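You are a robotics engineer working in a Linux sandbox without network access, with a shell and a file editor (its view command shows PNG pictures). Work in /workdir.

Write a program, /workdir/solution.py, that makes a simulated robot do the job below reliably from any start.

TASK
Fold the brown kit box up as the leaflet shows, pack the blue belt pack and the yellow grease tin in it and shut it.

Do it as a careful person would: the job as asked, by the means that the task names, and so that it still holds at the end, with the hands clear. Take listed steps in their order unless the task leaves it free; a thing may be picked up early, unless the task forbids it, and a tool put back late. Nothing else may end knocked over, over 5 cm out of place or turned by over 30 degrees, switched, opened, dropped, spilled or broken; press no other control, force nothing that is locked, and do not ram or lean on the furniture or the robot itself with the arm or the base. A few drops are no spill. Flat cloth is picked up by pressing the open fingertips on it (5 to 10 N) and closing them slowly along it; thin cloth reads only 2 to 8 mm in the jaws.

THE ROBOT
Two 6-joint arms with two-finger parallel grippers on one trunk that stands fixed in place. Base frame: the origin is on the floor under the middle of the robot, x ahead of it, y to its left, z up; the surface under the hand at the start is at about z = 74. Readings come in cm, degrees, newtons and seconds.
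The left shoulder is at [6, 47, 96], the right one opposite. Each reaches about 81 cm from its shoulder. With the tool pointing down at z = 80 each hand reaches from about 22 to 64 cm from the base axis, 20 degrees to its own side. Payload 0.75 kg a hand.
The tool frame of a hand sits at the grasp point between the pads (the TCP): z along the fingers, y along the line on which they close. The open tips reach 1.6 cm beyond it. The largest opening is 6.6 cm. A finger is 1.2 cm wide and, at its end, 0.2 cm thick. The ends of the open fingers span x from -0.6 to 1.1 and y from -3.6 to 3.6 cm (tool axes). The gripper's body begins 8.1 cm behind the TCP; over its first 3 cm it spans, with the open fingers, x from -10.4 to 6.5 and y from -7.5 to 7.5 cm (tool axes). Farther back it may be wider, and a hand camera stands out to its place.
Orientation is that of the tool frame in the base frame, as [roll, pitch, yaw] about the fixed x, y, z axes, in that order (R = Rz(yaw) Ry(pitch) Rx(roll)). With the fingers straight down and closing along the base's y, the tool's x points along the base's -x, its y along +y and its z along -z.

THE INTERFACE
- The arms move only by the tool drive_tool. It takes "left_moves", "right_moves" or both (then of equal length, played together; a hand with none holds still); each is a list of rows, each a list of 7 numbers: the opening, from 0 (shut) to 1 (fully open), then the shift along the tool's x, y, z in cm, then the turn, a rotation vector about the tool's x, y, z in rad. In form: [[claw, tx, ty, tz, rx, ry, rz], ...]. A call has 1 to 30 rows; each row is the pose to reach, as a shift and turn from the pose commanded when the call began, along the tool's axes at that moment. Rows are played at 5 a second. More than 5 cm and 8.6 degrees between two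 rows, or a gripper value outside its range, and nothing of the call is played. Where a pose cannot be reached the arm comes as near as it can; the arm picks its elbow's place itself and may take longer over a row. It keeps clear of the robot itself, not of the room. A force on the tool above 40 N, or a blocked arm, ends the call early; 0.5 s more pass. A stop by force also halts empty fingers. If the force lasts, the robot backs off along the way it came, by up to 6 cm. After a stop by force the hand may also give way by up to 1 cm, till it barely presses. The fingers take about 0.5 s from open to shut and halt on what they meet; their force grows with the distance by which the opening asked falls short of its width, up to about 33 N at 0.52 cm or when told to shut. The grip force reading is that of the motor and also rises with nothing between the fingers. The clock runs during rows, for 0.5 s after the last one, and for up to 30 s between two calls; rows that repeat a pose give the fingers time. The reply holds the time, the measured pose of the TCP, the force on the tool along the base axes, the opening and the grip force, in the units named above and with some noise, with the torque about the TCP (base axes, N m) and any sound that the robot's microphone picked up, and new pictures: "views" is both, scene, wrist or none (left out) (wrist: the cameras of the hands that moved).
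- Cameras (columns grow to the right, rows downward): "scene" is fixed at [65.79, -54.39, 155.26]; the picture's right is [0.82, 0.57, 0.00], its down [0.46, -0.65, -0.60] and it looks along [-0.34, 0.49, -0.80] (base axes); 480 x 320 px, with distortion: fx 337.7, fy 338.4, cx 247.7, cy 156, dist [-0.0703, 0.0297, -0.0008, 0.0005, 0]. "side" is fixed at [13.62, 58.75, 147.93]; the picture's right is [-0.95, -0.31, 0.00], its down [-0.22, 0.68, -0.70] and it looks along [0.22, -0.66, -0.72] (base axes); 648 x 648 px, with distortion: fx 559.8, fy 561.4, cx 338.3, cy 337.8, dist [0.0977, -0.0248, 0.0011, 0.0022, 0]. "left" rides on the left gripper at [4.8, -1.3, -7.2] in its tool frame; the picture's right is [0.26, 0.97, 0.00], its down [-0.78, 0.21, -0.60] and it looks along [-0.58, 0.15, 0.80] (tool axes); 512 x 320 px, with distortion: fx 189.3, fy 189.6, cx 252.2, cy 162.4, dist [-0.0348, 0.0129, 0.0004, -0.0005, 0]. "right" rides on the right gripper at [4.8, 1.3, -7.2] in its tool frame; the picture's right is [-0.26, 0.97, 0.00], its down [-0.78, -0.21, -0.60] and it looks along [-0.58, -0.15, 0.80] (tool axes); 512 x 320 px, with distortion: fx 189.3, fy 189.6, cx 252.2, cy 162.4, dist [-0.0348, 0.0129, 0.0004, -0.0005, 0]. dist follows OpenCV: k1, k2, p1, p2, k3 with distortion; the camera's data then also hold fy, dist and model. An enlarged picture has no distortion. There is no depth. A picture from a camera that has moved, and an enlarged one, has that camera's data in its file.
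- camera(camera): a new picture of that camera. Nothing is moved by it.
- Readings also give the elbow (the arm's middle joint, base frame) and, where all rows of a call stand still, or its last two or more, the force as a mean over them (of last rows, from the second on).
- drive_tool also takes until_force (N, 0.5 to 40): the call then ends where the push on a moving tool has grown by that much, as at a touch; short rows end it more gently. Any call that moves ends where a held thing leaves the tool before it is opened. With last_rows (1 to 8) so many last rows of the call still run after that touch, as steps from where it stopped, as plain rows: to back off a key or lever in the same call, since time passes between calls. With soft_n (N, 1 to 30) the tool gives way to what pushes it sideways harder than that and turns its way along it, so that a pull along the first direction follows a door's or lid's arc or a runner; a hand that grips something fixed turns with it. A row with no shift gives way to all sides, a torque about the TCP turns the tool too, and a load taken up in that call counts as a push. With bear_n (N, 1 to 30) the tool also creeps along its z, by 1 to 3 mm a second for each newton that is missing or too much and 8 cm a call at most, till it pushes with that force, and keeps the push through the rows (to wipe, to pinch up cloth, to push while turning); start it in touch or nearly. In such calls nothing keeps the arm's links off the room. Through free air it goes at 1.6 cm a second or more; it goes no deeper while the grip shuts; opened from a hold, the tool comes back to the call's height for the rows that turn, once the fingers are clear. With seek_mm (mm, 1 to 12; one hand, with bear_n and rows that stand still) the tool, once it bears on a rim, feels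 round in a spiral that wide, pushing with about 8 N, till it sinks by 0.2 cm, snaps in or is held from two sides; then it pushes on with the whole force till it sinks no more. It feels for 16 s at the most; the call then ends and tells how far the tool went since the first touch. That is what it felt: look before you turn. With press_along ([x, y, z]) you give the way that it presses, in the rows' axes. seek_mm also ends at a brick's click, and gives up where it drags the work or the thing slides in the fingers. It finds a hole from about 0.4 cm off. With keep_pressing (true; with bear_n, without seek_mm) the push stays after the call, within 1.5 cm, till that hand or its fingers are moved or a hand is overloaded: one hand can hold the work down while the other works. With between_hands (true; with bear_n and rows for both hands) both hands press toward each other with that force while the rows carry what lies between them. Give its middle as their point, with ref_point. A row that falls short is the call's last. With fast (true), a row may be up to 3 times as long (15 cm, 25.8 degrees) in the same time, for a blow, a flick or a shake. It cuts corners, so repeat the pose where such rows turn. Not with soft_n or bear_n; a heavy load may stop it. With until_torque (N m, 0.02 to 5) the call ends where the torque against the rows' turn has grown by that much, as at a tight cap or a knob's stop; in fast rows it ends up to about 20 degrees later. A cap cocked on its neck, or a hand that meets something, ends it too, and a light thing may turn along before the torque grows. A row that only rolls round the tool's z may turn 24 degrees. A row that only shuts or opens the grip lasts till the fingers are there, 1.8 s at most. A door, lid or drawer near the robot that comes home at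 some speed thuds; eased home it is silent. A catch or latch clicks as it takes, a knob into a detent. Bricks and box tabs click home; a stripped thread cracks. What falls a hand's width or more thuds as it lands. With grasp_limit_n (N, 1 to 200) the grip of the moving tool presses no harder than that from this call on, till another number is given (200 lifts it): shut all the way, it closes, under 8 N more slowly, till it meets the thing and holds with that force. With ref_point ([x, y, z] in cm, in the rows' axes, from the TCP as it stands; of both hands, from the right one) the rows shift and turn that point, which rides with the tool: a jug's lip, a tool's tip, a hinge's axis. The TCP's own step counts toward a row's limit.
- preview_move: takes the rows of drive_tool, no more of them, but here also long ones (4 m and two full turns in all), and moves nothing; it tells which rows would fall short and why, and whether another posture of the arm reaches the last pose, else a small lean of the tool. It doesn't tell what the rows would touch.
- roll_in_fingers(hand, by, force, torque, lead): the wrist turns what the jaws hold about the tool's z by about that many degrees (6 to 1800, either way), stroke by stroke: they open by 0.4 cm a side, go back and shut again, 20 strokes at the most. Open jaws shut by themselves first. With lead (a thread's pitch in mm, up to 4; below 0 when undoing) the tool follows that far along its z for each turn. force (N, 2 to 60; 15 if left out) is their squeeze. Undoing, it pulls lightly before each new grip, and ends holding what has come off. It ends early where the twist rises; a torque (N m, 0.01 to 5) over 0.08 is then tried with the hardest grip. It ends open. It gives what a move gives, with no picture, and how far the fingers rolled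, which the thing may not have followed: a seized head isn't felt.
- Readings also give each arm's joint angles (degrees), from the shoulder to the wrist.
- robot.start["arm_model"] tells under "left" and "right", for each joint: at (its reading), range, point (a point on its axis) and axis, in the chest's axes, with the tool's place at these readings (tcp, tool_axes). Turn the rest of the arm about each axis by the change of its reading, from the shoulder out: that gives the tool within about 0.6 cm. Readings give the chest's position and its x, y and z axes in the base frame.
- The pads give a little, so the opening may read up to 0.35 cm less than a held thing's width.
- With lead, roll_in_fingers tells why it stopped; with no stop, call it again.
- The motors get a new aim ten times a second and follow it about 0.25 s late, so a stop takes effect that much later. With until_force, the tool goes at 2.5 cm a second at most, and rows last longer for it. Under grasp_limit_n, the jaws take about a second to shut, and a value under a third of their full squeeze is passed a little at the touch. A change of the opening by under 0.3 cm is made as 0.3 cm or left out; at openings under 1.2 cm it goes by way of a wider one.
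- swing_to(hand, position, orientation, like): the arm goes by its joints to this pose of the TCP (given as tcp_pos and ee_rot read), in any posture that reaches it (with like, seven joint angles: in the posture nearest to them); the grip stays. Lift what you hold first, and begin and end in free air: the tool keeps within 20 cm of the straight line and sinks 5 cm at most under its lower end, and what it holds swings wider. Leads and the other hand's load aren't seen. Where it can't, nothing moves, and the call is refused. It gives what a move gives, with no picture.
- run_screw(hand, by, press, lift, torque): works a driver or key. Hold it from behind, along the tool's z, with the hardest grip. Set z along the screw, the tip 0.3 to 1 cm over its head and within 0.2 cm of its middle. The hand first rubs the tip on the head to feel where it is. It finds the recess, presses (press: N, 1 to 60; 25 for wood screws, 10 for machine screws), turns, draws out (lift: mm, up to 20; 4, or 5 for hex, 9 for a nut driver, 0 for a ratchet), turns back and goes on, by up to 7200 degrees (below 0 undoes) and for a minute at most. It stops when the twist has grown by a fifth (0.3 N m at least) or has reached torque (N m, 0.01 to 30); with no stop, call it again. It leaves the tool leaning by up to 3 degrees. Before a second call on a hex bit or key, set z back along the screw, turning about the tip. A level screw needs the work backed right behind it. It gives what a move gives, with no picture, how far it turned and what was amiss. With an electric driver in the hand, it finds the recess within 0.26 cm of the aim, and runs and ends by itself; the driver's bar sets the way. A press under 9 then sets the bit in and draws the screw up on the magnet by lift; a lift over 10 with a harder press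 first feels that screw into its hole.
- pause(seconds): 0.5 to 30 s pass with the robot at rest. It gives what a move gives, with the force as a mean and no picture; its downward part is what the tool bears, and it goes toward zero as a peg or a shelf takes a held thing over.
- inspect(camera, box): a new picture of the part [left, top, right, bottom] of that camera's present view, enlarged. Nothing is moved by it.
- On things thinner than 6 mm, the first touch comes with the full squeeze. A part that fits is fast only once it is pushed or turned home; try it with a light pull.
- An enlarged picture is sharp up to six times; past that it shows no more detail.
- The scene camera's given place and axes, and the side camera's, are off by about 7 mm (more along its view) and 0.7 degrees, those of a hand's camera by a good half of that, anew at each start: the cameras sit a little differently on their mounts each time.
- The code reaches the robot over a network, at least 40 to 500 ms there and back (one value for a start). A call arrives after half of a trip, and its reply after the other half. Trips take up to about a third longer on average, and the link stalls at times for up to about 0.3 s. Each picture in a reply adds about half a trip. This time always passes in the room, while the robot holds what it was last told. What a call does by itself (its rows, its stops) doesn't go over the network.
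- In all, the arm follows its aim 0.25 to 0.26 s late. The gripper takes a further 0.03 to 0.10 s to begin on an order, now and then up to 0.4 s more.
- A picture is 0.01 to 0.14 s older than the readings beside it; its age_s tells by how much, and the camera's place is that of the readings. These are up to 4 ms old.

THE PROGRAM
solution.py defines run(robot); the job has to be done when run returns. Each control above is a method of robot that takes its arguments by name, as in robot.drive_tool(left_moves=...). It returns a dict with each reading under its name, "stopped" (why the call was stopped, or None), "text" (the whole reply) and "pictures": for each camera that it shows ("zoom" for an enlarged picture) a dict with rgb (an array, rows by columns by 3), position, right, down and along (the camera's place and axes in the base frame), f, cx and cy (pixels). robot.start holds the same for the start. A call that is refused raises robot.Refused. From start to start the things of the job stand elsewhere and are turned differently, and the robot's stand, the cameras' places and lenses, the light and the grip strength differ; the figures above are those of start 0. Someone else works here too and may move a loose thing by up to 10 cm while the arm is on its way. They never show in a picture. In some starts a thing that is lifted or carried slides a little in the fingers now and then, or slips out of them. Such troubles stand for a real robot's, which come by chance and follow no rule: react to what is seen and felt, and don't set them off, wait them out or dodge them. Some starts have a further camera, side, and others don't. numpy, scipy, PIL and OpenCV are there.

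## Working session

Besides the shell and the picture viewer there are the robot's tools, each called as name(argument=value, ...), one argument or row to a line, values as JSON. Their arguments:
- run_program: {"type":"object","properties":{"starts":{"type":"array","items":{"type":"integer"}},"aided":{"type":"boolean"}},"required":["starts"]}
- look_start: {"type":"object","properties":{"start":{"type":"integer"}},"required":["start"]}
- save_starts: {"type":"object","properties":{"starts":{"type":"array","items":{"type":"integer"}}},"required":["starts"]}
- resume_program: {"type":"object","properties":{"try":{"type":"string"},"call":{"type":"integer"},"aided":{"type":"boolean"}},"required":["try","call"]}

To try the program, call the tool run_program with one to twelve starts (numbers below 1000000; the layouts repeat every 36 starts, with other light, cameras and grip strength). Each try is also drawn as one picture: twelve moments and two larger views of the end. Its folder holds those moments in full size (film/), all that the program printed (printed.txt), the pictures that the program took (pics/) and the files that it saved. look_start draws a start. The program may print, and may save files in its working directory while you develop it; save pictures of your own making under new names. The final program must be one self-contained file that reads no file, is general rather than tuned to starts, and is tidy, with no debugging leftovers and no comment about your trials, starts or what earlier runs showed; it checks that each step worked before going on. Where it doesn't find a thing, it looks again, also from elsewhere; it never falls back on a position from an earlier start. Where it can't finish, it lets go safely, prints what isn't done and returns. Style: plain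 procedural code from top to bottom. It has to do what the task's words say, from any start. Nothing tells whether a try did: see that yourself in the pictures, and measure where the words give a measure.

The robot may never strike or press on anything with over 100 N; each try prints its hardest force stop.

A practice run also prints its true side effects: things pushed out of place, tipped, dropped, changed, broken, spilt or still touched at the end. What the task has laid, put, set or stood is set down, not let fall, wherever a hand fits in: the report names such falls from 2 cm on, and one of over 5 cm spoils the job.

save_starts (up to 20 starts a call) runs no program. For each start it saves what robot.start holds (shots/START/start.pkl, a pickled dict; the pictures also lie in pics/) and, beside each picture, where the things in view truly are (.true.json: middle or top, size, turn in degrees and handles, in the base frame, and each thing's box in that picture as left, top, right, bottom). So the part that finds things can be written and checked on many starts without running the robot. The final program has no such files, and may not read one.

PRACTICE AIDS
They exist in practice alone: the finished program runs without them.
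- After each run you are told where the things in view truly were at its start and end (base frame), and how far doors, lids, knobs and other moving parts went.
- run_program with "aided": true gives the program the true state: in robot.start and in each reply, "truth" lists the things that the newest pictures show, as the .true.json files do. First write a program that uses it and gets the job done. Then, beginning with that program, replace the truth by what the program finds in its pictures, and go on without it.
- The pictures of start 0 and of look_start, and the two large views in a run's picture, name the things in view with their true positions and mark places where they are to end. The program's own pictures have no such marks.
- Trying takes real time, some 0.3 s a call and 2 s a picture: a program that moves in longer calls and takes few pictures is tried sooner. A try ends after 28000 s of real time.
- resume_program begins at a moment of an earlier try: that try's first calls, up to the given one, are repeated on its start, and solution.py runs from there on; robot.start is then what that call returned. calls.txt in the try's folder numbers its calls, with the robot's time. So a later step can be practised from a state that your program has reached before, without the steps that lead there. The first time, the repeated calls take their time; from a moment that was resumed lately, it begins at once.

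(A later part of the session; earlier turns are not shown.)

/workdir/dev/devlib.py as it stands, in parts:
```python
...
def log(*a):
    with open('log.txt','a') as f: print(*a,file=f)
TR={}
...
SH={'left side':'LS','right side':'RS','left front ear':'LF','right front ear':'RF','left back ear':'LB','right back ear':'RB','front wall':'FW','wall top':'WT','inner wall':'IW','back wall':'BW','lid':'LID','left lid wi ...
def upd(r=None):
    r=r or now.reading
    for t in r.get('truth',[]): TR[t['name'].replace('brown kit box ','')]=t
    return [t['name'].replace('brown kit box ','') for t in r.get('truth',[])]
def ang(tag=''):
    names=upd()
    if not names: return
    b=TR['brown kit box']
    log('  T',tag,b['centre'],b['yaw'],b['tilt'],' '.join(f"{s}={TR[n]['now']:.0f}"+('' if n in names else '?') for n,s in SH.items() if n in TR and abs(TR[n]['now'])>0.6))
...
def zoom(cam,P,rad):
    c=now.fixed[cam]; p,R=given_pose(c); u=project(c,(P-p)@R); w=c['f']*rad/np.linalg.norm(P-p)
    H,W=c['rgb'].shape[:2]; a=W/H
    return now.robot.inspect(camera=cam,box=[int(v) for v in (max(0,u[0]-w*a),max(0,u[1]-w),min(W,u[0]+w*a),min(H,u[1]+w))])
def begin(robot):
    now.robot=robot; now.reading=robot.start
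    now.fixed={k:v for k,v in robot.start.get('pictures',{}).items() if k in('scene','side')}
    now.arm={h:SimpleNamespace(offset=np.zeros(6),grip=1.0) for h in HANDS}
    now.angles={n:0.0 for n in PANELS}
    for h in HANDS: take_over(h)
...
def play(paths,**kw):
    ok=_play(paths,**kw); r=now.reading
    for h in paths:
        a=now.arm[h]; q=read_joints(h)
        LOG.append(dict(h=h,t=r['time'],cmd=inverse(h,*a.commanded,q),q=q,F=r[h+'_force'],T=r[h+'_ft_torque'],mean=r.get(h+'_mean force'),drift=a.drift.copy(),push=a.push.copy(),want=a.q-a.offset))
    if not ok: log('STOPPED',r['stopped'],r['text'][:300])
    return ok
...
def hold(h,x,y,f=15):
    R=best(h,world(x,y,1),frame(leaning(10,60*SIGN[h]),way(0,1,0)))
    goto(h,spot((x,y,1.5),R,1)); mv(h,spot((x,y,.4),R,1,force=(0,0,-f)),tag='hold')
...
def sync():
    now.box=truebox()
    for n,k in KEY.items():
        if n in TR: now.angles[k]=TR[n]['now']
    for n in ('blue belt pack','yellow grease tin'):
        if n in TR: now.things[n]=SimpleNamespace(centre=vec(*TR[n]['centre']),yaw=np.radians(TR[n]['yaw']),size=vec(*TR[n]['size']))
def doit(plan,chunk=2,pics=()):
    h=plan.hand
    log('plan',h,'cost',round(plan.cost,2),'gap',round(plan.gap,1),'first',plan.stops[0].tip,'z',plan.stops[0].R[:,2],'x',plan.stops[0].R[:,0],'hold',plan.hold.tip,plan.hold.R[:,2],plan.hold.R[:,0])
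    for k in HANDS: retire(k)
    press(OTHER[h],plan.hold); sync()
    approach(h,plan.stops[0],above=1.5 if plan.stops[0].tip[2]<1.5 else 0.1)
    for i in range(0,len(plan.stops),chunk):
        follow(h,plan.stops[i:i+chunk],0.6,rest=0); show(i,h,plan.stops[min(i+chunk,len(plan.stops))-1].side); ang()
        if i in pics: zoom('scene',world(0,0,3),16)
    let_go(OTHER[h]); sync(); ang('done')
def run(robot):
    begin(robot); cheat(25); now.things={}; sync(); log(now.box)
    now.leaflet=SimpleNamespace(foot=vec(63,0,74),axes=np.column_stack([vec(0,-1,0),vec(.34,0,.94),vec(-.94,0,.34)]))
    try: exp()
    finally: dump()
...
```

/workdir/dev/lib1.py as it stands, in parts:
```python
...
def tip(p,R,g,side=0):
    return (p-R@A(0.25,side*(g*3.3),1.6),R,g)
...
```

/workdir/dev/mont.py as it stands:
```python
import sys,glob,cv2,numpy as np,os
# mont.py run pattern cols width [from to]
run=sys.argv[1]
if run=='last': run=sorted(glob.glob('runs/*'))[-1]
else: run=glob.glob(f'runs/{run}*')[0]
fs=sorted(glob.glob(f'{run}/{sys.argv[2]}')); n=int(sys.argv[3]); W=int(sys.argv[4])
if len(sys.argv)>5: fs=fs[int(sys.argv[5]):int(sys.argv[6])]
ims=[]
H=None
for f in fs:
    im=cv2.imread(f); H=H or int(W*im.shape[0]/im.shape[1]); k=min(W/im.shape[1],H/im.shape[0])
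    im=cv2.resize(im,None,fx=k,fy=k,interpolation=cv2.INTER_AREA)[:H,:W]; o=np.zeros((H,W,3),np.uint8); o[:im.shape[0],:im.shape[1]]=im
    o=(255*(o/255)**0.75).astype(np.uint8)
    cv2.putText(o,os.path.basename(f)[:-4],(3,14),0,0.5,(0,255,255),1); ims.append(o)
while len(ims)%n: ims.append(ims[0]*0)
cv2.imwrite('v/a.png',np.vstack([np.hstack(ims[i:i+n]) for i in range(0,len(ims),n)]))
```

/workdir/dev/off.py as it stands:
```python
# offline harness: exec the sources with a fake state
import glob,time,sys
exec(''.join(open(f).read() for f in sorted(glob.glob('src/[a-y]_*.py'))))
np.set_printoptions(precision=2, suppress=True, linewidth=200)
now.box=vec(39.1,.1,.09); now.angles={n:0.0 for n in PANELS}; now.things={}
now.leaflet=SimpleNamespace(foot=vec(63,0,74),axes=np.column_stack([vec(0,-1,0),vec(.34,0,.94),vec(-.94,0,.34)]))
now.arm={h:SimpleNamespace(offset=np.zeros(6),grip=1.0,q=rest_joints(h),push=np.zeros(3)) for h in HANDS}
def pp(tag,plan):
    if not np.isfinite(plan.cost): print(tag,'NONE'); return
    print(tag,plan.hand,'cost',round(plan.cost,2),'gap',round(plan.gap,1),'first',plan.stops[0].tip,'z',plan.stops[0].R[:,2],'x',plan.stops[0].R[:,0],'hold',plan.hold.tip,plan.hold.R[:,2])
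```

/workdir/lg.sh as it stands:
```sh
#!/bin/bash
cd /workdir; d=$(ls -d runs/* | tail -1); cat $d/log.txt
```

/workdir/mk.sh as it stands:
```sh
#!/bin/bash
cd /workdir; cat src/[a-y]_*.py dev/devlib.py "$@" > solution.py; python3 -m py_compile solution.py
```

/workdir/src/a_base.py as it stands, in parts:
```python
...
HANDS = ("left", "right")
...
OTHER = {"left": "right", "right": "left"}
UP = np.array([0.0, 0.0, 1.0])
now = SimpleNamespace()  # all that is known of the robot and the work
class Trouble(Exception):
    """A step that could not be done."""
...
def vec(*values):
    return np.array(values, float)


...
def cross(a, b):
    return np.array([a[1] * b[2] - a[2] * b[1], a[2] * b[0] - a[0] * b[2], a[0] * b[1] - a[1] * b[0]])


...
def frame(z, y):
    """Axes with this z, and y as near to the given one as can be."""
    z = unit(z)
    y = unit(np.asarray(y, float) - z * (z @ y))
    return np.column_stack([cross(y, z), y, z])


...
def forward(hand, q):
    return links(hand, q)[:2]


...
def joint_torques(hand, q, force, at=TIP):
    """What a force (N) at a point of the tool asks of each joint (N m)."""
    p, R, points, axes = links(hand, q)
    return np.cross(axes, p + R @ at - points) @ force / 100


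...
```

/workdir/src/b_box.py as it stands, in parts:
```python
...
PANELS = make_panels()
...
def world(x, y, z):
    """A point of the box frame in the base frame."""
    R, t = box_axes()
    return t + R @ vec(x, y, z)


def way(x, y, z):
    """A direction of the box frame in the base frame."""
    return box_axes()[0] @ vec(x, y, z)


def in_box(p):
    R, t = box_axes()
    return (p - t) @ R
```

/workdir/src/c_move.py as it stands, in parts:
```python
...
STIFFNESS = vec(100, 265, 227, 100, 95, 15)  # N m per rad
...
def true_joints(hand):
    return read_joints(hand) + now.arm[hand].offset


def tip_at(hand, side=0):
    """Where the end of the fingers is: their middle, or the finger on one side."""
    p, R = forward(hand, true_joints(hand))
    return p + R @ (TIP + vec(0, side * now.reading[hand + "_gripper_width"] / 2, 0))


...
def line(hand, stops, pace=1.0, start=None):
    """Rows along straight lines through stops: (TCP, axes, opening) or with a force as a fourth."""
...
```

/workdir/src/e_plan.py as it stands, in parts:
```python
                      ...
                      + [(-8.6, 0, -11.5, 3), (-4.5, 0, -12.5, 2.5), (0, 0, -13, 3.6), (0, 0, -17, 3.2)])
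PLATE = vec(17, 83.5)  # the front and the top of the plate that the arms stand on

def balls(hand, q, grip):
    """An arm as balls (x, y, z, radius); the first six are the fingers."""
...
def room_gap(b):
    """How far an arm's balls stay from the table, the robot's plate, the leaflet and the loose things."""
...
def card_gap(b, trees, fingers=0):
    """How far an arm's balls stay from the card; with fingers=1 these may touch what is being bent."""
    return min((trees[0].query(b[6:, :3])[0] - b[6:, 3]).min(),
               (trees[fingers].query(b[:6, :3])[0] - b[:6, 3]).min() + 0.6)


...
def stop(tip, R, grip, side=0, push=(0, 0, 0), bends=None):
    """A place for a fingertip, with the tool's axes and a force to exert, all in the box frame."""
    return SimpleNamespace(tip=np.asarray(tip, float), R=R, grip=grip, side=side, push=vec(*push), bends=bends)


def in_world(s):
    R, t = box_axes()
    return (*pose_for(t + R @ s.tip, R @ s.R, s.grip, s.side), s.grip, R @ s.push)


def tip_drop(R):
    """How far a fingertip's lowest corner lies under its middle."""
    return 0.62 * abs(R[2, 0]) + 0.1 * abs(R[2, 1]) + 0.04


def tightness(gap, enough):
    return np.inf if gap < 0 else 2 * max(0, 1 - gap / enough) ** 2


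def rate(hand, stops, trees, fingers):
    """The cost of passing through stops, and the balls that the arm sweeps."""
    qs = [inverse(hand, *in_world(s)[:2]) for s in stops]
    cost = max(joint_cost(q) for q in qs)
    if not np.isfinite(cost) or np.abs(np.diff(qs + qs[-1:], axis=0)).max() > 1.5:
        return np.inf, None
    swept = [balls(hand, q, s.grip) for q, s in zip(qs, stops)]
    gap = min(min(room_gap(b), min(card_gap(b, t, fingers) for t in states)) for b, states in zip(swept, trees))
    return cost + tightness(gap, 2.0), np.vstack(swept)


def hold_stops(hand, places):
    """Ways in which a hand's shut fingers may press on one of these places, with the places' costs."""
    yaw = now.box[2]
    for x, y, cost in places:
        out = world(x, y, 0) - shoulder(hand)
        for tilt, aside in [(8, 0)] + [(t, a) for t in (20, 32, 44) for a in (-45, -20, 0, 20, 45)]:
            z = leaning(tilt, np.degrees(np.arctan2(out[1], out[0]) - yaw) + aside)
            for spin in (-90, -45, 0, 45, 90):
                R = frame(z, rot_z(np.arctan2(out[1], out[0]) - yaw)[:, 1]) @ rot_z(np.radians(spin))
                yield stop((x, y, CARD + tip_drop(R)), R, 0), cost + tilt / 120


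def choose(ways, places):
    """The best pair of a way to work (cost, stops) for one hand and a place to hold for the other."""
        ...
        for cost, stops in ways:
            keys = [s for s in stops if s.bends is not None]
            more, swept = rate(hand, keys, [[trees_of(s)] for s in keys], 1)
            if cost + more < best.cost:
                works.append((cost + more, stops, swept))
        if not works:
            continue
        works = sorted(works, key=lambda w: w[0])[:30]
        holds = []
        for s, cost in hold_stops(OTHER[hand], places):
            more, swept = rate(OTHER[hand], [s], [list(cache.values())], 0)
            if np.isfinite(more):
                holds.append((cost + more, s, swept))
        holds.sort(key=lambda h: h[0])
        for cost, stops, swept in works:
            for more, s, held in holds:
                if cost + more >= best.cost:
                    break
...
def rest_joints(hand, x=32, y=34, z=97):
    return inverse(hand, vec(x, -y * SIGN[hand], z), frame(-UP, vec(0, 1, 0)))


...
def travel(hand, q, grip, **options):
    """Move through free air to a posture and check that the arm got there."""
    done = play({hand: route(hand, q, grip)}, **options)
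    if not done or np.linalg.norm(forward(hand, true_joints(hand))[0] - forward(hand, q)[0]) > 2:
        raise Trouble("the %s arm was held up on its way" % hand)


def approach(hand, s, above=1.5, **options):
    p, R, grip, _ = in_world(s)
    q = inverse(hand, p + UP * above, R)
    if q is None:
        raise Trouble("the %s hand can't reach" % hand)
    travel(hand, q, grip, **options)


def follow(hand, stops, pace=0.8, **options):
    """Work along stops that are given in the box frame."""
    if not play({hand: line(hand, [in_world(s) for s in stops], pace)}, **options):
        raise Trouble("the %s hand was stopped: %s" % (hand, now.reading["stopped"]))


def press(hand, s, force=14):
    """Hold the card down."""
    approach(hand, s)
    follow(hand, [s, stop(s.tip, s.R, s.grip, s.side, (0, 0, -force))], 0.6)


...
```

```bash
cd /workdir; python3 - <<'E'
s=open('src/e_plan.py').read()
s=s.replace('''    swept = [balls(hand, q, s.grip) for q, s in zip(qs, stops)]
    gap = min(min(room_gap(b), min(card_gap(b, t, fingers) for t in states)) for b, states in zip(swept, trees))
    return cost + tightness(gap, 2.0), np.vstack(swept)
''','''    swept = [balls(hand, q, s.grip) for q, s in zip(qs, stops)]
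    gap = min(min(room_gap(b), min(card_gap(b, t, fingers) for t in states)) for b, states in zip(swept, trees))
    for q, s in zip(qs, stops):
        if np.linalg.norm(s.push) > 5:  # the robot keeps clear of itself where the arm is told to be
            swept.append(balls(hand, q + joint_torques(hand, q, way(*s.push)) / STIFFNESS, s.grip))
    return cost + tightness(gap, 2.0), np.vstack(swept)
''')
s=s.replace('''        holds = []
        for s, cost in hold_stops(OTHER[hand], places):''','''        holds = []
        for s, cost in hold_stops(OTHER[hand], places):''')
s=s.replace('''    yaw = now.box[2]
    for x, y, cost in places:
''','''    yaw, held = now.box[2], now.arm[hand].hold
    for x, y, cost in places:
        if held and (x, y) == tuple(held.tip[:2]):
            yield held, cost - 0.5
''')
i=s.index('def press(')
s=s[:i]+'''def bearing(hand, push=(0, 0, 0)):
    """Rows for the holding hand to bear down, and to push sideways as well."""
    arm = now.arm[hand]
    return line(hand, [(*forward(hand, arm.q), arm.grip, way(*push) - HOLD_FORCE * UP)])


def let_go(hand):
    """Ease off, and lift the fingers from what they pressed on."""
    arm = now.arm[hand]
    if arm.hold:
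        p, R = forward(hand, true_joints(hand))
        arm.hold = None
        play({hand: line(hand, [(p + UP * 0.1, R, arm.grip), (p + UP * 1.6, R, arm.grip)])}, rest=0)


def retire(hand):
    let_go(hand)
    if np.abs(now.arm[hand].q - rest_joints(hand)).max() > 0.01:
        travel(hand, rest_joints(hand), 1, rest=0)


def set_up(ways, places):
    """Choose how to do a piece of work, and have the other hand hold the card down for it."""
    plan = choose(list(ways), places)
    if not np.isfinite(plan.cost):
        raise Trouble("there is no room for both hands")
    holder = OTHER[plan.hand]
    if now.arm[holder].hold is not plan.hold:
        let_go(holder)
        retire(plan.hand)
        approach(holder, plan.hold)
        follow(holder, [plan.hold], 0.5, rest=0)
        play({holder: bearing(holder)})
        now.arm[holder].hold = plan.hold
    return plan


'''
s=s.replace("PLATE = vec","HOLD_FORCE = 18\nPLATE = vec")
open('src/e_plan.py','w').write(s)
E
cat > src/g_fold.py <<'E'
# ---------------------------------------------------------------- folding

PRISE_FORCE = 12


def along_edge(out, skew, flip, lean):
    """Axes for a hand whose fingers close across an edge: tilted along it by skew, and outward by lean."""
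    skew, lean = np.radians([skew, lean])
    down = -np.sin(lean) * out - np.cos(lean) * UP
    return frame(np.cos(skew) * down + np.sin(skew) * cross(UP, out), flip * (np.sin(lean) * UP - np.cos(lean) * out))


def spoke(out, angle):
    return out * np.cos(np.radians(angle)) + UP * np.sin(np.radians(angle))


def width_of(name):
    panel = PANELS[name]
    return ((panel.outline - panel.pivot[:2]) @ panel.out[:2]).max()


def attitudes(name, shifts, leans):
    """Places along a crease and attitudes of the hand: a cost, the place, the axes and the outer finger."""
    panel = PANELS[name]
    for shift in shifts:
        for skew in (0, 12, -12, 24, -24, 36, -36, 48, -48):
            for lean in leans:
                for flip in (1, -1):
                    R = along_edge(panel.out, skew, flip, lean)
                    root = panel.pivot * (1, 1, 0) + shift * panel.axis + UP * tip_drop(R)
                    yield abs(skew) / 120 + abs(lean - leans[0]) / 40 + abs(shift) / 15, root, R, -flip


def prise_ways(name, shifts):
    out, width = PANELS[name].out, width_of(name)
    for cost, root, R, side in attitudes(name, shifts, (7, 14)):
        yield cost, [stop(root + out * (width + 0.8), R, 1, side, -2.5 * UP, {name: 0}),
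                     stop(root + width * spoke(out, 20), R, 1, side, -PRISE_FORCE * out, {name: 20}),
                     stop(root + width * spoke(out, 60), R, 1, side, bends={name: 60})]


def prise_once(hand, name, first, top):
    """Press a fingertip against a flat panel's cut edge and lift it by friction; tell how high it got."""
    out, width, R, side = PANELS[name].out, width_of(name), first.R, first.side
    holder = OTHER[hand]
    approach(hand, first)
    follow(hand, [first, stop(first.tip - 0.8 * out, R, 1, side, -6 * out - 2 * UP)], 0.5)
    root = in_box(tip_at(hand, side)) - width * out
    reached, last = 0, root + (width + 0.8) * out + 1.5 * UP
    for angles in ([0], [4, 8, 12, 16], range(21, 37, 5), range(42, top + 1, 6)):
        stops = [stop(root + width * spoke(out, a), R, 1, side,
                      -PRISE_FORCE * spoke(out, 0.9 * a) + (min(a / 4, 3.5) - (a == 0)) * spoke(out, a + 90))
                 for a in angles]
        counter = 0.5 * PRISE_FORCE * out * np.cos(np.radians(angles[-1]))
        if not play({hand: line(hand, [in_world(s) for s in stops], 0.6), holder: bearing(holder, counter)}, rest=0):
            raise Trouble("a hand was stopped: " + now.reading["stopped"])
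        arm = in_box(tip_at(hand, side)) - root
        log('   prise',angles[-1],arm,np.hypot(arm @ out, arm[2])-width); ang()
        if np.hypot(arm @ out, arm[2]) < width - 1:
            last = root + (width + 0.8) * out + UP * (arm[2] + 1.5)
            break
        reached = np.degrees(np.arctan2(arm[2], arm @ out))
        last = root + (width + 1.2) * spoke(out, max(reached - 12, 14))
    here = in_box(tip_at(hand, side))
    play({hand: line(hand, [in_world(stop(p, R, 1, side)) for p in (here + 0.3 * (last - here), last)]),
          holder: bearing(holder)}, rest=0)
    return reached


def prise(name, shifts, places, top=54):
    plan = set_up(prise_ways(name, shifts), places); told(plan); sync()
    for _ in range(4):
        if prise_once(plan.hand, name, plan.stops[0], top) > top - 14:
            sync()
            return
        sync()
    raise Trouble("a panel can't be lifted")


def crease_ways(name, shifts):
    """Get a finger under a lifted panel, turn it right over and press the crease."""
    out, width = PANELS[name].out, width_of(name)
    for cost, root, R, side in attitudes(name, shifts, (10, 0, 22)):
        stops = [stop(root + out * (width + 0.9) + UP * 0.35, R, 1, side, bends={})]
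        for angle in range(20, 91, 14):
            stops.append(stop(root + width * spoke(out, angle) - UP * 1.4, R, 1, side, -3 * out,
                              {name: angle} if angle == 90 else None))
        for angle in range(105, 181, 15):
            stops.append(stop(root + (width - 1.6) * spoke(out, angle) + UP * 0.6 * np.sin(np.radians(angle - 90)),
                              R, 1, side, (3 if angle < 180 else 5) * spoke(out, angle + 90),
                              {name: angle} if angle % 45 == 0 else None))
        stops.append(stop(root + width * spoke(out, 150) + UP * 1.0, R, 1, side))
        stops.append(stop(root + width * spoke(out, 125) + UP * 2.5, R, 1, side, bends={name: 90}))
        yield cost, stops


def ear_ways(name):
    """One finger sweeps the ear round its crease; then both squeeze it against the side."""
    _, s, end = name
    out, crease = vec(s, 0, 0), vec(9.15 * s, 7.32 * end, 0)
    for skew in (0, 12, 24, 36):
        for lean in (0, -12):
            for flip in (1, -1):
                R = along_edge(out, -skew * s * end, flip, lean)
                low = crease + UP * (2.4 + tip_drop(R))
                stops = []
                for angle, radius in ((-38, 4.2), (0, 3.4), (30, 3.4), (60, 3.4), (90, 3.6), (115, 3.8), (135, 3.8)):
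                    a = np.radians(angle)
                    stops.append(stop(low + radius * vec(-s * np.sin(a), end * np.cos(a), 0), R, 1, flip,
                                      bends={name: max(angle, 0)} if angle in (-38, 60, 115) else None))
                middle = low + vec(-0.2 * s, -3.2 * end, 0)
                touch = {name: 180, ("side", s): 90}
                stops += [stop(middle, R, 0.7), stop(middle, R, 0.4), stop(middle, R, 0.15), stop(middle, R, 0.09, bends=touch),
                          stop(middle, R, 0.09), stop(middle, R, 0.4), stop(middle + UP * 4.2, R, 0.4, bends=touch)]
                yield skew / 120 - lean / 40, stops


FLOOR_PLACES = [(x, y) for x in (-6, -4, -2, 0, 2, 4, 6) for y in (-6, -3, 0, 3, 6)]


E
python3 - <<'E'
s=open('/workdir/dev/devlib.py').read()
i=s.index('def doit'); j=s.index('def run(')
s=s[:i]+'''def told(plan):
    log('plan',plan.hand,'cost',round(plan.cost,2),'gap',round(plan.gap,1),'first',plan.stops[0].tip,'z',plan.stops[0].R[:,2],'x',plan.stops[0].R[:,0],'hold',plan.hold.tip,plan.hold.R[:,2])
def doit(plan,chunk=2,pics=(),pace=.6):
    h=plan.hand; told(plan); sync()
    approach(h,plan.stops[0],above=0.1)
    for i in range(0,len(plan.stops),chunk):
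        follow(h,plan.stops[i:i+chunk],pace,rest=0); s=plan.stops[min(i+chunk,len(plan.stops))-1]
        upd(); log(' ',i,'want',s.tip,'off',in_box(tip_at(h,s.side))-s.tip,'w',now.reading[h+'_gripper_width'],now.reading.get('sound',''),angs())
        if i in pics: zoom('scene',world(0,0,3),16)
    sync(); ang('done')
def angs():
    return ' '.join(f"{s}={TR[n]['now']:.0f}" for n,s in SH.items() if n in TR and abs(TR[n]['now'])>0.9)
'''+s[j:]
s=s.replace("grip=1.0)","grip=1.0,hold=None)")
open('/workdir/dev/devlib.py','w').write(s)
E
sed -i 's/push=np.zeros(3))/push=np.zeros(3),hold=None)/' dev/off.py
cat > dev/e15.py <<'E'
def exp():
    for s in (1,-1):
        n=('side',s)
        prise(n,(0,-3,3),[(x,y,abs(y)/6) for x,y in FLOOR_PLACES if abs(y)<4])
        doit(set_up(crease_ways(n,(0,-3,3,-5,5)),[(x,y,0) for x,y in FLOOR_PLACES]),pics=(10,))
    for e in (-1,1):
      for s in (1,-1):
        doit(set_up(ear_ways(('ear',s,e)),[(x,y,0) for x,y in FLOOR_PLACES]),pics=(8,) if s==1 else ())
    for k in HANDS: retire(k)
    zoom('scene',world(0,0,3),16)
E
./mk.sh dev/e15.py
```

```text
(no output)
```

run_program(
  starts=[25],
  aided=true,
)

```text
start 25: the program crashed; ended at 2 s after 2 calls; force stops 0; side effects: none; picture: runs/018_start25/film.png
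truly, at the start (base frame, cm): brown kit box middle [39.1, 0.1, 74.1], turned 5.0 degrees; blue belt pack middle [40.2, -23.3, 75.0], turned -13.0 degrees; brown kit box inside top [39.1, 0.2, 74.3], turned 5.0 degrees; yellow grease tin middle [42.7, -32.7, 75.0], turned 32.0 degrees; brown kit box back wall middle [38.2, 10.3, 74.1], turned to -0.0 degrees (shut 90.0, open 0.0); brown kit box left side middle [27.4, -1.0, 74.1], turned to 0.0 degrees (shut 90.0, open 0.0); brown kit box left back ear middle [26.4, 9.2, 74.1], turned to 0.0 degrees (shut 90.0, open 0.0); brown kit box front wall middle [40.1, -10.2, 74.1], turned to -0.0 degrees (shut 90.0, open 0.0); brown kit box lid middle [37.3, 20.1, 74.1], turned to 0.0 degrees (shut 90.0, open 0.0); brown kit box right side middle [50.9, 1.2, 74.1], turned to 0.0 degrees (shut 90.0, open 0.0); brown kit box right back ear middle [49.9, 11.4, 74.1], turned to 0.0 degrees (shut 90.0, open 0.0); brown kit box left front ear middle [28.3, -11.2, 74.1], turned to -0.0 degrees (shut 90.0, open 0.0); brown kit box left lid wing middle [26.5, 19.4, 74.1], turned to 0.0 degrees (shut 90.0, open 0.0); brown kit box wall top middle [40.4, -13.2, 74.1], turned to -0.0 degrees (shut 90.0, open 0.0); brown kit box inner wall middle [40.6, -16.1, 74.1], turned to -0.0 degrees (shut 90.0, open 0.0); brown kit box right lid wing middle [47.9, 21.4, 74.1], turned to 0.0 degrees (shut 90.0, open 0.0)
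truly, at the end (base frame, cm): brown kit box middle [39.1, 0.1, 74.1], turned 5.0 degrees; blue belt pack middle [40.2, -23.3, 75.0], turned -13.0 degrees; brown kit box inside top [39.1, 0.2, 74.3], turned 5.0 degrees; yellow grease tin middle [42.7, -32.7, 75.0], turned 32.0 degrees; brown kit box back wall middle [38.2, 10.3, 74.1], turned to -0.0 degrees (shut 90.0, open 0.0); brown kit box left side middle [27.4, -1.0, 74.1], turned to 0.0 degrees (shut 90.0, open 0.0); brown kit box left back ear middle [26.4, 9.2, 74.1], turned to 0.0 degrees (shut 90.0, open 0.0); brown kit box front wall middle [40.1, -10.2, 74.1], turned to -0.0 degrees (shut 90.0, open 0.0); brown kit box lid middle [37.3, 20.1, 74.1], turned to 0.0 degrees (shut 90.0, open 0.0); brown kit box right side middle [50.9, 1.2, 74.1], turned to 0.0 degrees (shut 90.0, open 0.0); brown kit box right back ear middle [49.9, 11.4, 74.1], turned to 0.0 degrees (shut 90.0, open 0.0); brown kit box left front ear middle [28.3, -11.2, 74.1], turned to -0.0 degrees (shut 90.0, open 0.0); brown kit box left lid wing middle [26.5, 19.4, 74.1], turned to 0.0 degrees (shut 90.0, open 0.0); brown kit box wall top middle [40.4, -13.2, 74.1], turned to -0.0 degrees (shut 90.0, open 0.0); brown kit box inner wall middle [40.6, -16.1, 74.1], turned to -0.0 degrees (shut 90.0, open 0.0); brown kit box right lid wing middle [47.9, 21.4, 74.1], turned to 0.0 degrees (shut 90.0, open 0.0)
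truly, parts that move: brown kit box back wall turns from 90 (shut) to 0 (open) degrees: -0 at the start, -0 to -0 on the way, -0 at the end; brown kit box left side turns from 90 (shut) to 0 (open) degrees: 0 at the start, 0 to 0 on the way, 0 at the end; brown kit box left back ear turns from 90 (shut) to 0 (open) degrees: 0 at the start, 0 to 0 on the way, 0 at the end; brown kit box front wall turns from 90 (shut) to 0 (open) degrees: -0 at the start, -0 to -0 on the way, -0 at the end; brown kit box lid turns from 90 (shut) to 0 (open) degrees: 0 at the start, 0 to 0 on the way, 0 at the end; brown kit box right side turns from 90 (shut) to 0 (open) degrees: 0 at the start, 0 to 0 on the way, 0 at the end; brown kit box right back ear turns from 90 (shut) to 0 (open) degrees: 0 at the start, 0 to 0 on the way, 0 at the end; brown kit box left front ear turns from 90 (shut) to 0 (open) degrees: -0 at the start, -0 to -0 on the way, -0 at the end
Traceback (most recent call last):
  File "solution.py", line 906, in run
    try: exp()
         ~~~^^
  File "solution.py", line 918, in exp
    prise(n,(0,-3,3),[(x,y,abs(y)/6) for x,y in FLOOR_PLACES if abs(y)<4])
    ~~~~~^^^^^^^^^^^^^^^^^^^^^^^^^^^^^^^^^^^^^^^^^^^^^^^^^^^^^^^^^^^^^^^^^
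TypeError: prise() missing 6 required positional arguments: 'L', 'beta', 'skew', 'N', 'Ft', and 'angles'
```

```bash
cd /workdir; ./lg.sh | sed 's/  */ /g'; python3 dev/mont.py last 'pics/*zoom.png' 3 500
```

```text
[39.1 0.1 0.09]Traceback (most recent call last):
  File "/workdir/dev/mont.py", line 16, in <module>
    cv2.imwrite('v/a.png',np.vstack([np.hstack(ims[i:i+n]) for i in range(0,len(ims),n)]))
                          ~~~~~~~~~^^^^^^^^^^^^^^^^^^^^^^^^^^^^^^^^^^^^^^^^^^^^^^^^^^^^^^
    return _nx.concatenate(arrs, 0, dtype=dtype, casting=casting)
           ~~~~~~~~~~~~~~~^^^^^^^^^^^^^^^^^^^^^^^^^^^^^^^^^^^^^^^
ValueError: need at least one array to concatenate
```

```bash
cd /workdir; ls; ls src dev; wc -l src/*.py dev/devlib.py; cat mk.sh lg.sh
```

```text
__pycache__
dev
lg.sh
mk.sh
pics
runs
shots
solution.py
src
start0
v
dev:
devlib.py
e1.py
e10.py
e11.py
e12.py
e13.py
e14.py
e15.py
e2.py
e3.py
e4.py
e5.py
e6.py
e7.py
e8.py
e9.py
geo.py
kin.py
lib0.py
lib1.py
mont.py
off.py
ortho.py
sheet.py
summ.py
t1.py
t10.py
t11.py
t12.py
t2.py
t3.py
t4.py
t5.py
t6.py
t7.py
t8.py
t9.py
util.py

src:
a_base.py
b_box.py
c_move.py
d_see.py
e_plan.py
g_fold.py
  139 src/a_base.py
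   73 src/b_box.py
  122 src/c_move.py
   48 src/d_see.py
  280 src/e_plan.py
  120 src/g_fold.py
  132 dev/devlib.py
  914 total
#!/bin/bash
cd /workdir; cat src/[a-y]_*.py dev/devlib.py "$@" > solution.py; python3 -m py_compile solution.py
#!/bin/bash
cd /workdir; d=$(ls -d runs/* | tail -1); cat $d/log.txt
```

```bash
cd /workdir; cat src/a_base.py src/b_box.py src/c_move.py
```

```text
"""Fold the kit box, pack the belt pack and the grease tin in it, and shut it.

Lengths are in cm. The box frame has its origin under the middle of the box's
floor, x toward the right side wall, y toward the lid and z up.
"""
from types import SimpleNamespace

import cv2
import numpy as np
from scipy.ndimage import map_coordinates
from scipy.optimize import least_squares
from scipy.spatial import cKDTree
from scipy.spatial.transform import Rotation

TABLE = 74.0
HANDS = ("left", "right")
SIGN = {"left": -1, "right": 1}
OTHER = {"left": "right", "right": "left"}
UP = np.array([0.0, 0.0, 1.0])

now = SimpleNamespace()  # all that is known of the robot and the work


class Trouble(Exception):
    """A step that could not be done."""


# ---------------------------------------------------------------- small geometry

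def vec(*values):
    return np.array(values, float)


def unit(v):
    v = np.asarray(v, float)
    return v / np.linalg.norm(v)


def cross(a, b):
    return np.array([a[1] * b[2] - a[2] * b[1], a[2] * b[0] - a[0] * b[2], a[0] * b[1] - a[1] * b[0]])


def turn(rotvec):
    return cv2.Rodrigues(np.asarray(rotvec, float))[0]


def rotvec_of(R):
    return Rotation.from_matrix(R).as_rotvec()


def rot_y(a):
    c, s = np.cos(a), np.sin(a)
    return np.array([[c, 0, s], [0, 1, 0], [-s, 0, c]])


def rot_z(a):
    c, s = np.cos(a), np.sin(a)
    return np.array([[c, -s, 0], [s, c, 0], [0, 0, 1]])


def frame(z, y):
    """Axes with this z, and y as near to the given one as can be."""
    z = unit(z)
    y = unit(np.asarray(y, float) - z * (z @ y))
    return np.column_stack([cross(y, z), y, z])


def leaning(tilt, heading):
    """A direction that leans from straight down toward a heading (degrees)."""
    t, h = np.radians([tilt, heading])
    return vec(np.sin(t) * np.cos(h), np.sin(t) * np.sin(h), -np.cos(t))


# ---------------------------------------------------------------- the arms' geometry

UPPER, BEND, FORE, HAND = 30.585, np.arctan2(5.955, 30), 30.0, 19.97
Q_LOW = np.radians([-175, -104, 2, -175, -105, -175])
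Q_HIGH = np.radians([175, 70, 178, 175, 126, 175])
OPENING = 6.6
TIP = vec(0.25, 0, 1.6)  # the end of the shut fingers, in tool axes


def shoulder(hand):
    return vec(6, -47 * SIGN[hand], 96)


def links(hand, q):
    """The TCP, the tool's axes, and a point and an axis for each joint."""
    s, base = SIGN[hand], shoulder(hand)
    waist = rot_z(s * q[0])
    elbow = base + waist @ rot_y(q[1] + BEND)[:, 2] * UPPER
    fore = waist @ rot_y(q[1] + q[2])
    wrist = elbow + fore[:, 2] * FORE
    rolled = fore @ rot_z(s * q[3])
    R = rolled @ rot_y(q[4]) @ rot_z(s * q[5])
    points = np.array([base, base, elbow, wrist, wrist, wrist])
    axes = np.array([s * UP, waist[:, 1], waist[:, 1], s * fore[:, 2], rolled[:, 1], s * R[:, 2]])
    return wrist + R[:, 2] * HAND, R, points, axes


def forward(hand, q):
    return links(hand, q)[:2]


def inverse(hand, p, R, like=None):
    """The joint angles for a pose (the wrist as in `like`, else bent down), or None."""
    s = SIGN[hand]
    w = p - R[:, 2] * HAND - shoulder(hand)
    d = np.linalg.norm(w)
    if d > UPPER + FORE - 0.01 or d < 8:
        return None
    waist = np.arctan2(w[1], w[0])
    lift = np.arccos(w[2] / d) - np.arccos((UPPER ** 2 + d * d - FORE ** 2) / (2 * UPPER * d)) - BEND
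    elbow = np.pi + BEND - np.arccos((UPPER ** 2 + FORE ** 2 - d * d) / (2 * UPPER * FORE))
    M = (rot_z(waist) @ rot_y(lift + elbow)).T @ R
    ways = [vec(s * waist, lift, elbow, s * np.arctan2(k * M[1, 2], k * M[0, 2]),
                k * np.arccos(np.clip(M[2, 2], -1, 1)), s * np.arctan2(k * M[2, 1], -k * M[2, 0]))
            for k in ((1,) if like is None else (1, -1))]
    return ways[0] if like is None else min(ways, key=lambda q: np.abs(q - like).sum())


def joint_torques(hand, q, force, at=TIP):
    """What a force (N) at a point of the tool asks of each joint (N m)."""
    p, R, points, axes = links(hand, q)
    return np.cross(axes, p + R @ at - points) @ force / 100


def weight_torques(hand, q):
    """What the arm's own weight puts on each joint (N m)."""
    _, R, points, axes = links(hand, q)
    base, elbow, wrist = points[0], points[2], points[3]
    masses = [(0.8, base + 0.7 * (elbow - base), 2), (0.8, elbow + 0.55 * (wrist - elbow), 3),
              (0.85, wrist + R @ vec(-1, 0, 8.5), 6)]
    torque = np.zeros(6)
    for mass, centre, carried_by in masses:
        torque[:carried_by] -= np.cross(axes, centre - points)[:carried_by, 2] * mass * 0.0981
    return torque


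# ---------------------------------------------------------------- the box's geometry

CARD = 0.3  # the card's thickness


def make_panels():
    """Each panel of the flat blank: what it hangs on, its crease, the way out from it, its outline."""
    panels = {}

    def add(name, parent, pivot, out, outline):
        outline = np.array(outline, float)
        if np.sum(outline[:, 0] * np.roll(outline[:, 1], -1) - outline[:, 1] * np.roll(outline[:, 0], -1)) < 0:
            outline = outline[::-1]
        panels[name] = SimpleNamespace(parent=parent, pivot=vec(*pivot, CARD / 2), out=vec(*out, 0),
                                       axis=vec(out[1], -out[0], 0), outline=outline)

    def strip(y0, x0, y1, x1):
        return [(x0, y0), (x1, y1), (-x1, y1), (-x0, y0)]

    add("floor", None, (0, 0), (0, 1), strip(-7.66, 9.15, 7.65, 9.15))
    add("front", "floor", (0, -7.66), (0, -1), strip(-7.66, 9.25, -12.96, 9.25))
    add("top", "front", (0, -12.96), (0, -1), strip(-12.96, 8.9, -13.64, 8.9))
    add("inner", "top", (0, -13.64), (0, -1), strip(-13.64, 8.87, -18.85, 8.6))
    add("back", "floor", (0, 7.65), (0, 1), strip(7.65, 9.2, 12.96, 9.2))
    add("lid", "back", (0, 12.96), (0, 1), strip(12.96, 8.75, 27.25, 8.75))
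    add("flap", "lid", (0, 27.25), (0, 1), strip(27.25, 8.25, 31.7, 7.05))
    ear = [(9.55, 7.32), (14.32, 7.32), (14.32, 11.27), (13.3, 13.25), (9.55, 13.25)]
    wing = [(8.7, 13.5), (9.65, 13.73), (10.53, 14.3), (11.43, 15.27), (12.38, 16.73), (13.25, 18.48),
            (13.25, 24.8), (8.7, 26.6)]
    for s in (1, -1):
        add(("side", s), "floor", (9.15 * s, 0), (s, 0),
            [(9.15 * s, -7.32), (14.5 * s, -7.32), (14.5 * s, 7.32), (9.15 * s, 7.32)])
        for end in (1, -1):
            add(("ear", s, end), ("side", s), (11.9 * s, 7.32 * end), (0, end), [(x * s, y * end) for x, y in ear])
        add(("wing", s), "lid", (8.7 * s, 20), (s, 0), [(x * s, y) for x, y in wing])
    return panels


PANELS = make_panels()


def placements(angles):
    """For each panel the turn and shift that take it from the flat blank to its folded place."""
    placed = {"floor": (np.eye(3), np.zeros(3))}
    for name, panel in PANELS.items():
        if panel.parent:
            R, t = placed[panel.parent]
            fold = turn(panel.axis * np.radians(angles[name]))
            placed[name] = R @ fold, t + R @ (panel.pivot - fold @ panel.pivot)
    return placed


def box_axes(pose=None):
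    x, y, yaw = now.box if pose is None else pose
    return rot_z(yaw), vec(x, y, TABLE)


def world(x, y, z):
    """A point of the box frame in the base frame."""
    R, t = box_axes()
    return t + R @ vec(x, y, z)


def way(x, y, z):
    """A direction of the box frame in the base frame."""
    return box_axes()[0] @ vec(x, y, z)


def in_box(p):
    R, t = box_axes()
    return (p - t) @ R


# ---------------------------------------------------------------- moving the arms

STIFFNESS = vec(100, 265, 227, 100, 95, 15)  # N m per rad
SAG = np.radians([0, 0.145, 0.17, 0.6, 1.0, 1.0])  # rad per N m of the arm's weight
STICK = np.radians([0.22, 0.75, 0.42, 0.15, 0.11, 0.33])  # how far friction holds each joint back


def read_joints(hand):
    """The motors' angles, taken from the TCP's reading since that has more digits."""
    r = now.reading
    rough = np.radians(np.delete(r[hand + "_joint angles"], 2))
    R = Rotation.from_euler("xyz", r[hand + "_ee_rot"], degrees=True).as_matrix()
    fine = inverse(hand, np.array(r[hand + "_tcp_pos"], float), R, rough)
    return fine if fine is not None and np.abs(fine - rough).max() < 0.005 else rough


def true_joints(hand):
    return read_joints(hand) + now.arm[hand].offset


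def tip_at(hand, side=0):
    """Where the end of the fingers is: their middle, or the finger on one side."""
    p, R = forward(hand, true_joints(hand))
    return p + R @ (TIP + vec(0, side * now.reading[hand + "_gripper_width"] / 2, 0))


def take_over(hand):
    """Start following an arm from where it rests; a swing on the spot makes its commanded pose known."""
    arm = now.arm[hand]
    q = read_joints(hand)
    p, R = forward(hand, q - SAG * weight_torques(hand, q))
    now.reading = now.robot.swing_to(hand=hand, position=p.tolist(),
                                     orientation=Rotation.from_matrix(R).as_euler("xyz", degrees=True).tolist())
    arm.commanded = p, R
    arm.q = true_joints(hand)
    arm.drift = np.zeros(6)
    arm.push = np.zeros(3)


def step(q, grip, push=(0, 0, 0)):
    """One row of a path: joint angles, the opening (0 to 1) and a force to exert."""
    return SimpleNamespace(q=q, grip=grip, push=np.asarray(push, float))


def pose_for(tip, R, grip, side=0):
    return tip - R @ (TIP + vec(0, side * grip * OPENING / 2, 0)), R


def line(hand, stops, pace=1.0, start=None):
    """Rows along straight lines through stops: (TCP, axes, opening) or with a force as a fourth."""
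    arm = now.arm[hand]
    last = start or step(arm.q, arm.grip, arm.push)
    q, push = last.q, last.push
    p, R = forward(hand, q)
    path = []
    for p1, R1, grip, *force in stops:
        push1 = np.asarray(force[0], float) if force else np.zeros(3)
        swing = rotvec_of(R.T @ R1)
        n = int(max(np.linalg.norm(p1 - p) / pace, np.degrees(np.linalg.norm(swing)) / min(6, 5 * pace),
                    np.linalg.norm(push1 - push) / 4) - 1e-3) + 1
        for k in np.arange(1, n + 1) / n:
            q = inverse(hand, p + k * (p1 - p), R @ turn(k * swing), q)
            if q is None:
                raise Trouble("the %s hand can't reach" % hand)
            path.append(step(q, grip, push + k * (push1 - push)))
        p, R, push = p1, R1, push1
    return path


def glide(hand, q1, grip, start=None):
    """Rows along a straight line in the joints."""
    q0 = start.q if start else now.arm[hand].q
    poses = [forward(hand, q0 + k * (q1 - q0)) for k in np.linspace(0, 1, 9)]
    far = max(np.linalg.norm(a[0] - b[0]) for a, b in zip(poses, poses[1:])) * 8
    wide = max(np.linalg.norm(rotvec_of(a[1].T @ b[1])) for a, b in zip(poses, poses[1:])) * 8
    n = int(max(far / 3.0, np.degrees(wide) / 6.5)) + 1
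    return [step(q0 + k * (q1 - q0), grip) for k in np.arange(1, n + 1) / n]


def aims(hand, path):
    """The poses to command so that the soft, sticking joints follow a path."""
    arm = now.arm[hand]
    out, q, drift = [], arm.q, arm.drift
    for row in path:
        load = joint_torques(hand, row.q, row.push) / STIFFNESS
        drift = np.clip(drift + (row.q - q) / np.radians(0.1), -1, 1)
        q = row.q
        out.append((*forward(hand, q - arm.offset - SAG * weight_torques(hand, q) + STICK * drift + load), drift))
    return out


def play(paths, rest=1, views="none", **options):
    """Play paths of one or both hands together; `rest` more rows let them settle."""
    count = max(len(path) for path in paths.values()) + rest
    paths = {hand: path + path[-1:] * (count - len(path)) for hand, path in paths.items()}
    wanted = {hand: aims(hand, path) for hand, path in paths.items()}
    rows = []
    before = {hand: now.arm[hand].commanded for hand in paths}
    for i in range(count):
        shifts = {h: (wanted[h][i][0] - before[h][0], rotvec_of(before[h][1].T @ wanted[h][i][1])) for h in paths}
        n = int(max(max(np.linalg.norm(d) / 4.8, np.degrees(np.linalg.norm(w)) / 8.3) for d, w in shifts.values())) + 1
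        for k in np.arange(1, n + 1) / n:
            rows.append((i, {h: (before[h][0] + k * d, before[h][1] @ turn(k * w)) for h, (d, w) in shifts.items()}))
        before = rows[-1][1]
    for first in range(0, len(rows), 30):
        part = rows[first:first + 30]
        moves = {}
        for hand, path in paths.items():
            p0, R0 = now.arm[hand].commanded
            moves[hand + "_moves"] = [[float(np.clip(path[i].grip, 0, 1)), *(R0.T @ (poses[hand][0] - p0)).tolist(),
                                       *rotvec_of(R0.T @ poses[hand][1]).tolist()] for i, poses in part]
        now.reading = now.robot.drive_tool(**moves, views=views if first + 30 >= len(rows) else "none", **options)
        i, poses = part[-1]
        for hand, path in paths.items():
            arm = now.arm[hand]
            arm.commanded, arm.drift = poses[hand], wanted[hand][i][2]
            arm.q, arm.grip, arm.push = path[i].q, path[i].grip, path[i].push
        if now.reading["stopped"]:
            return False
    return True
```

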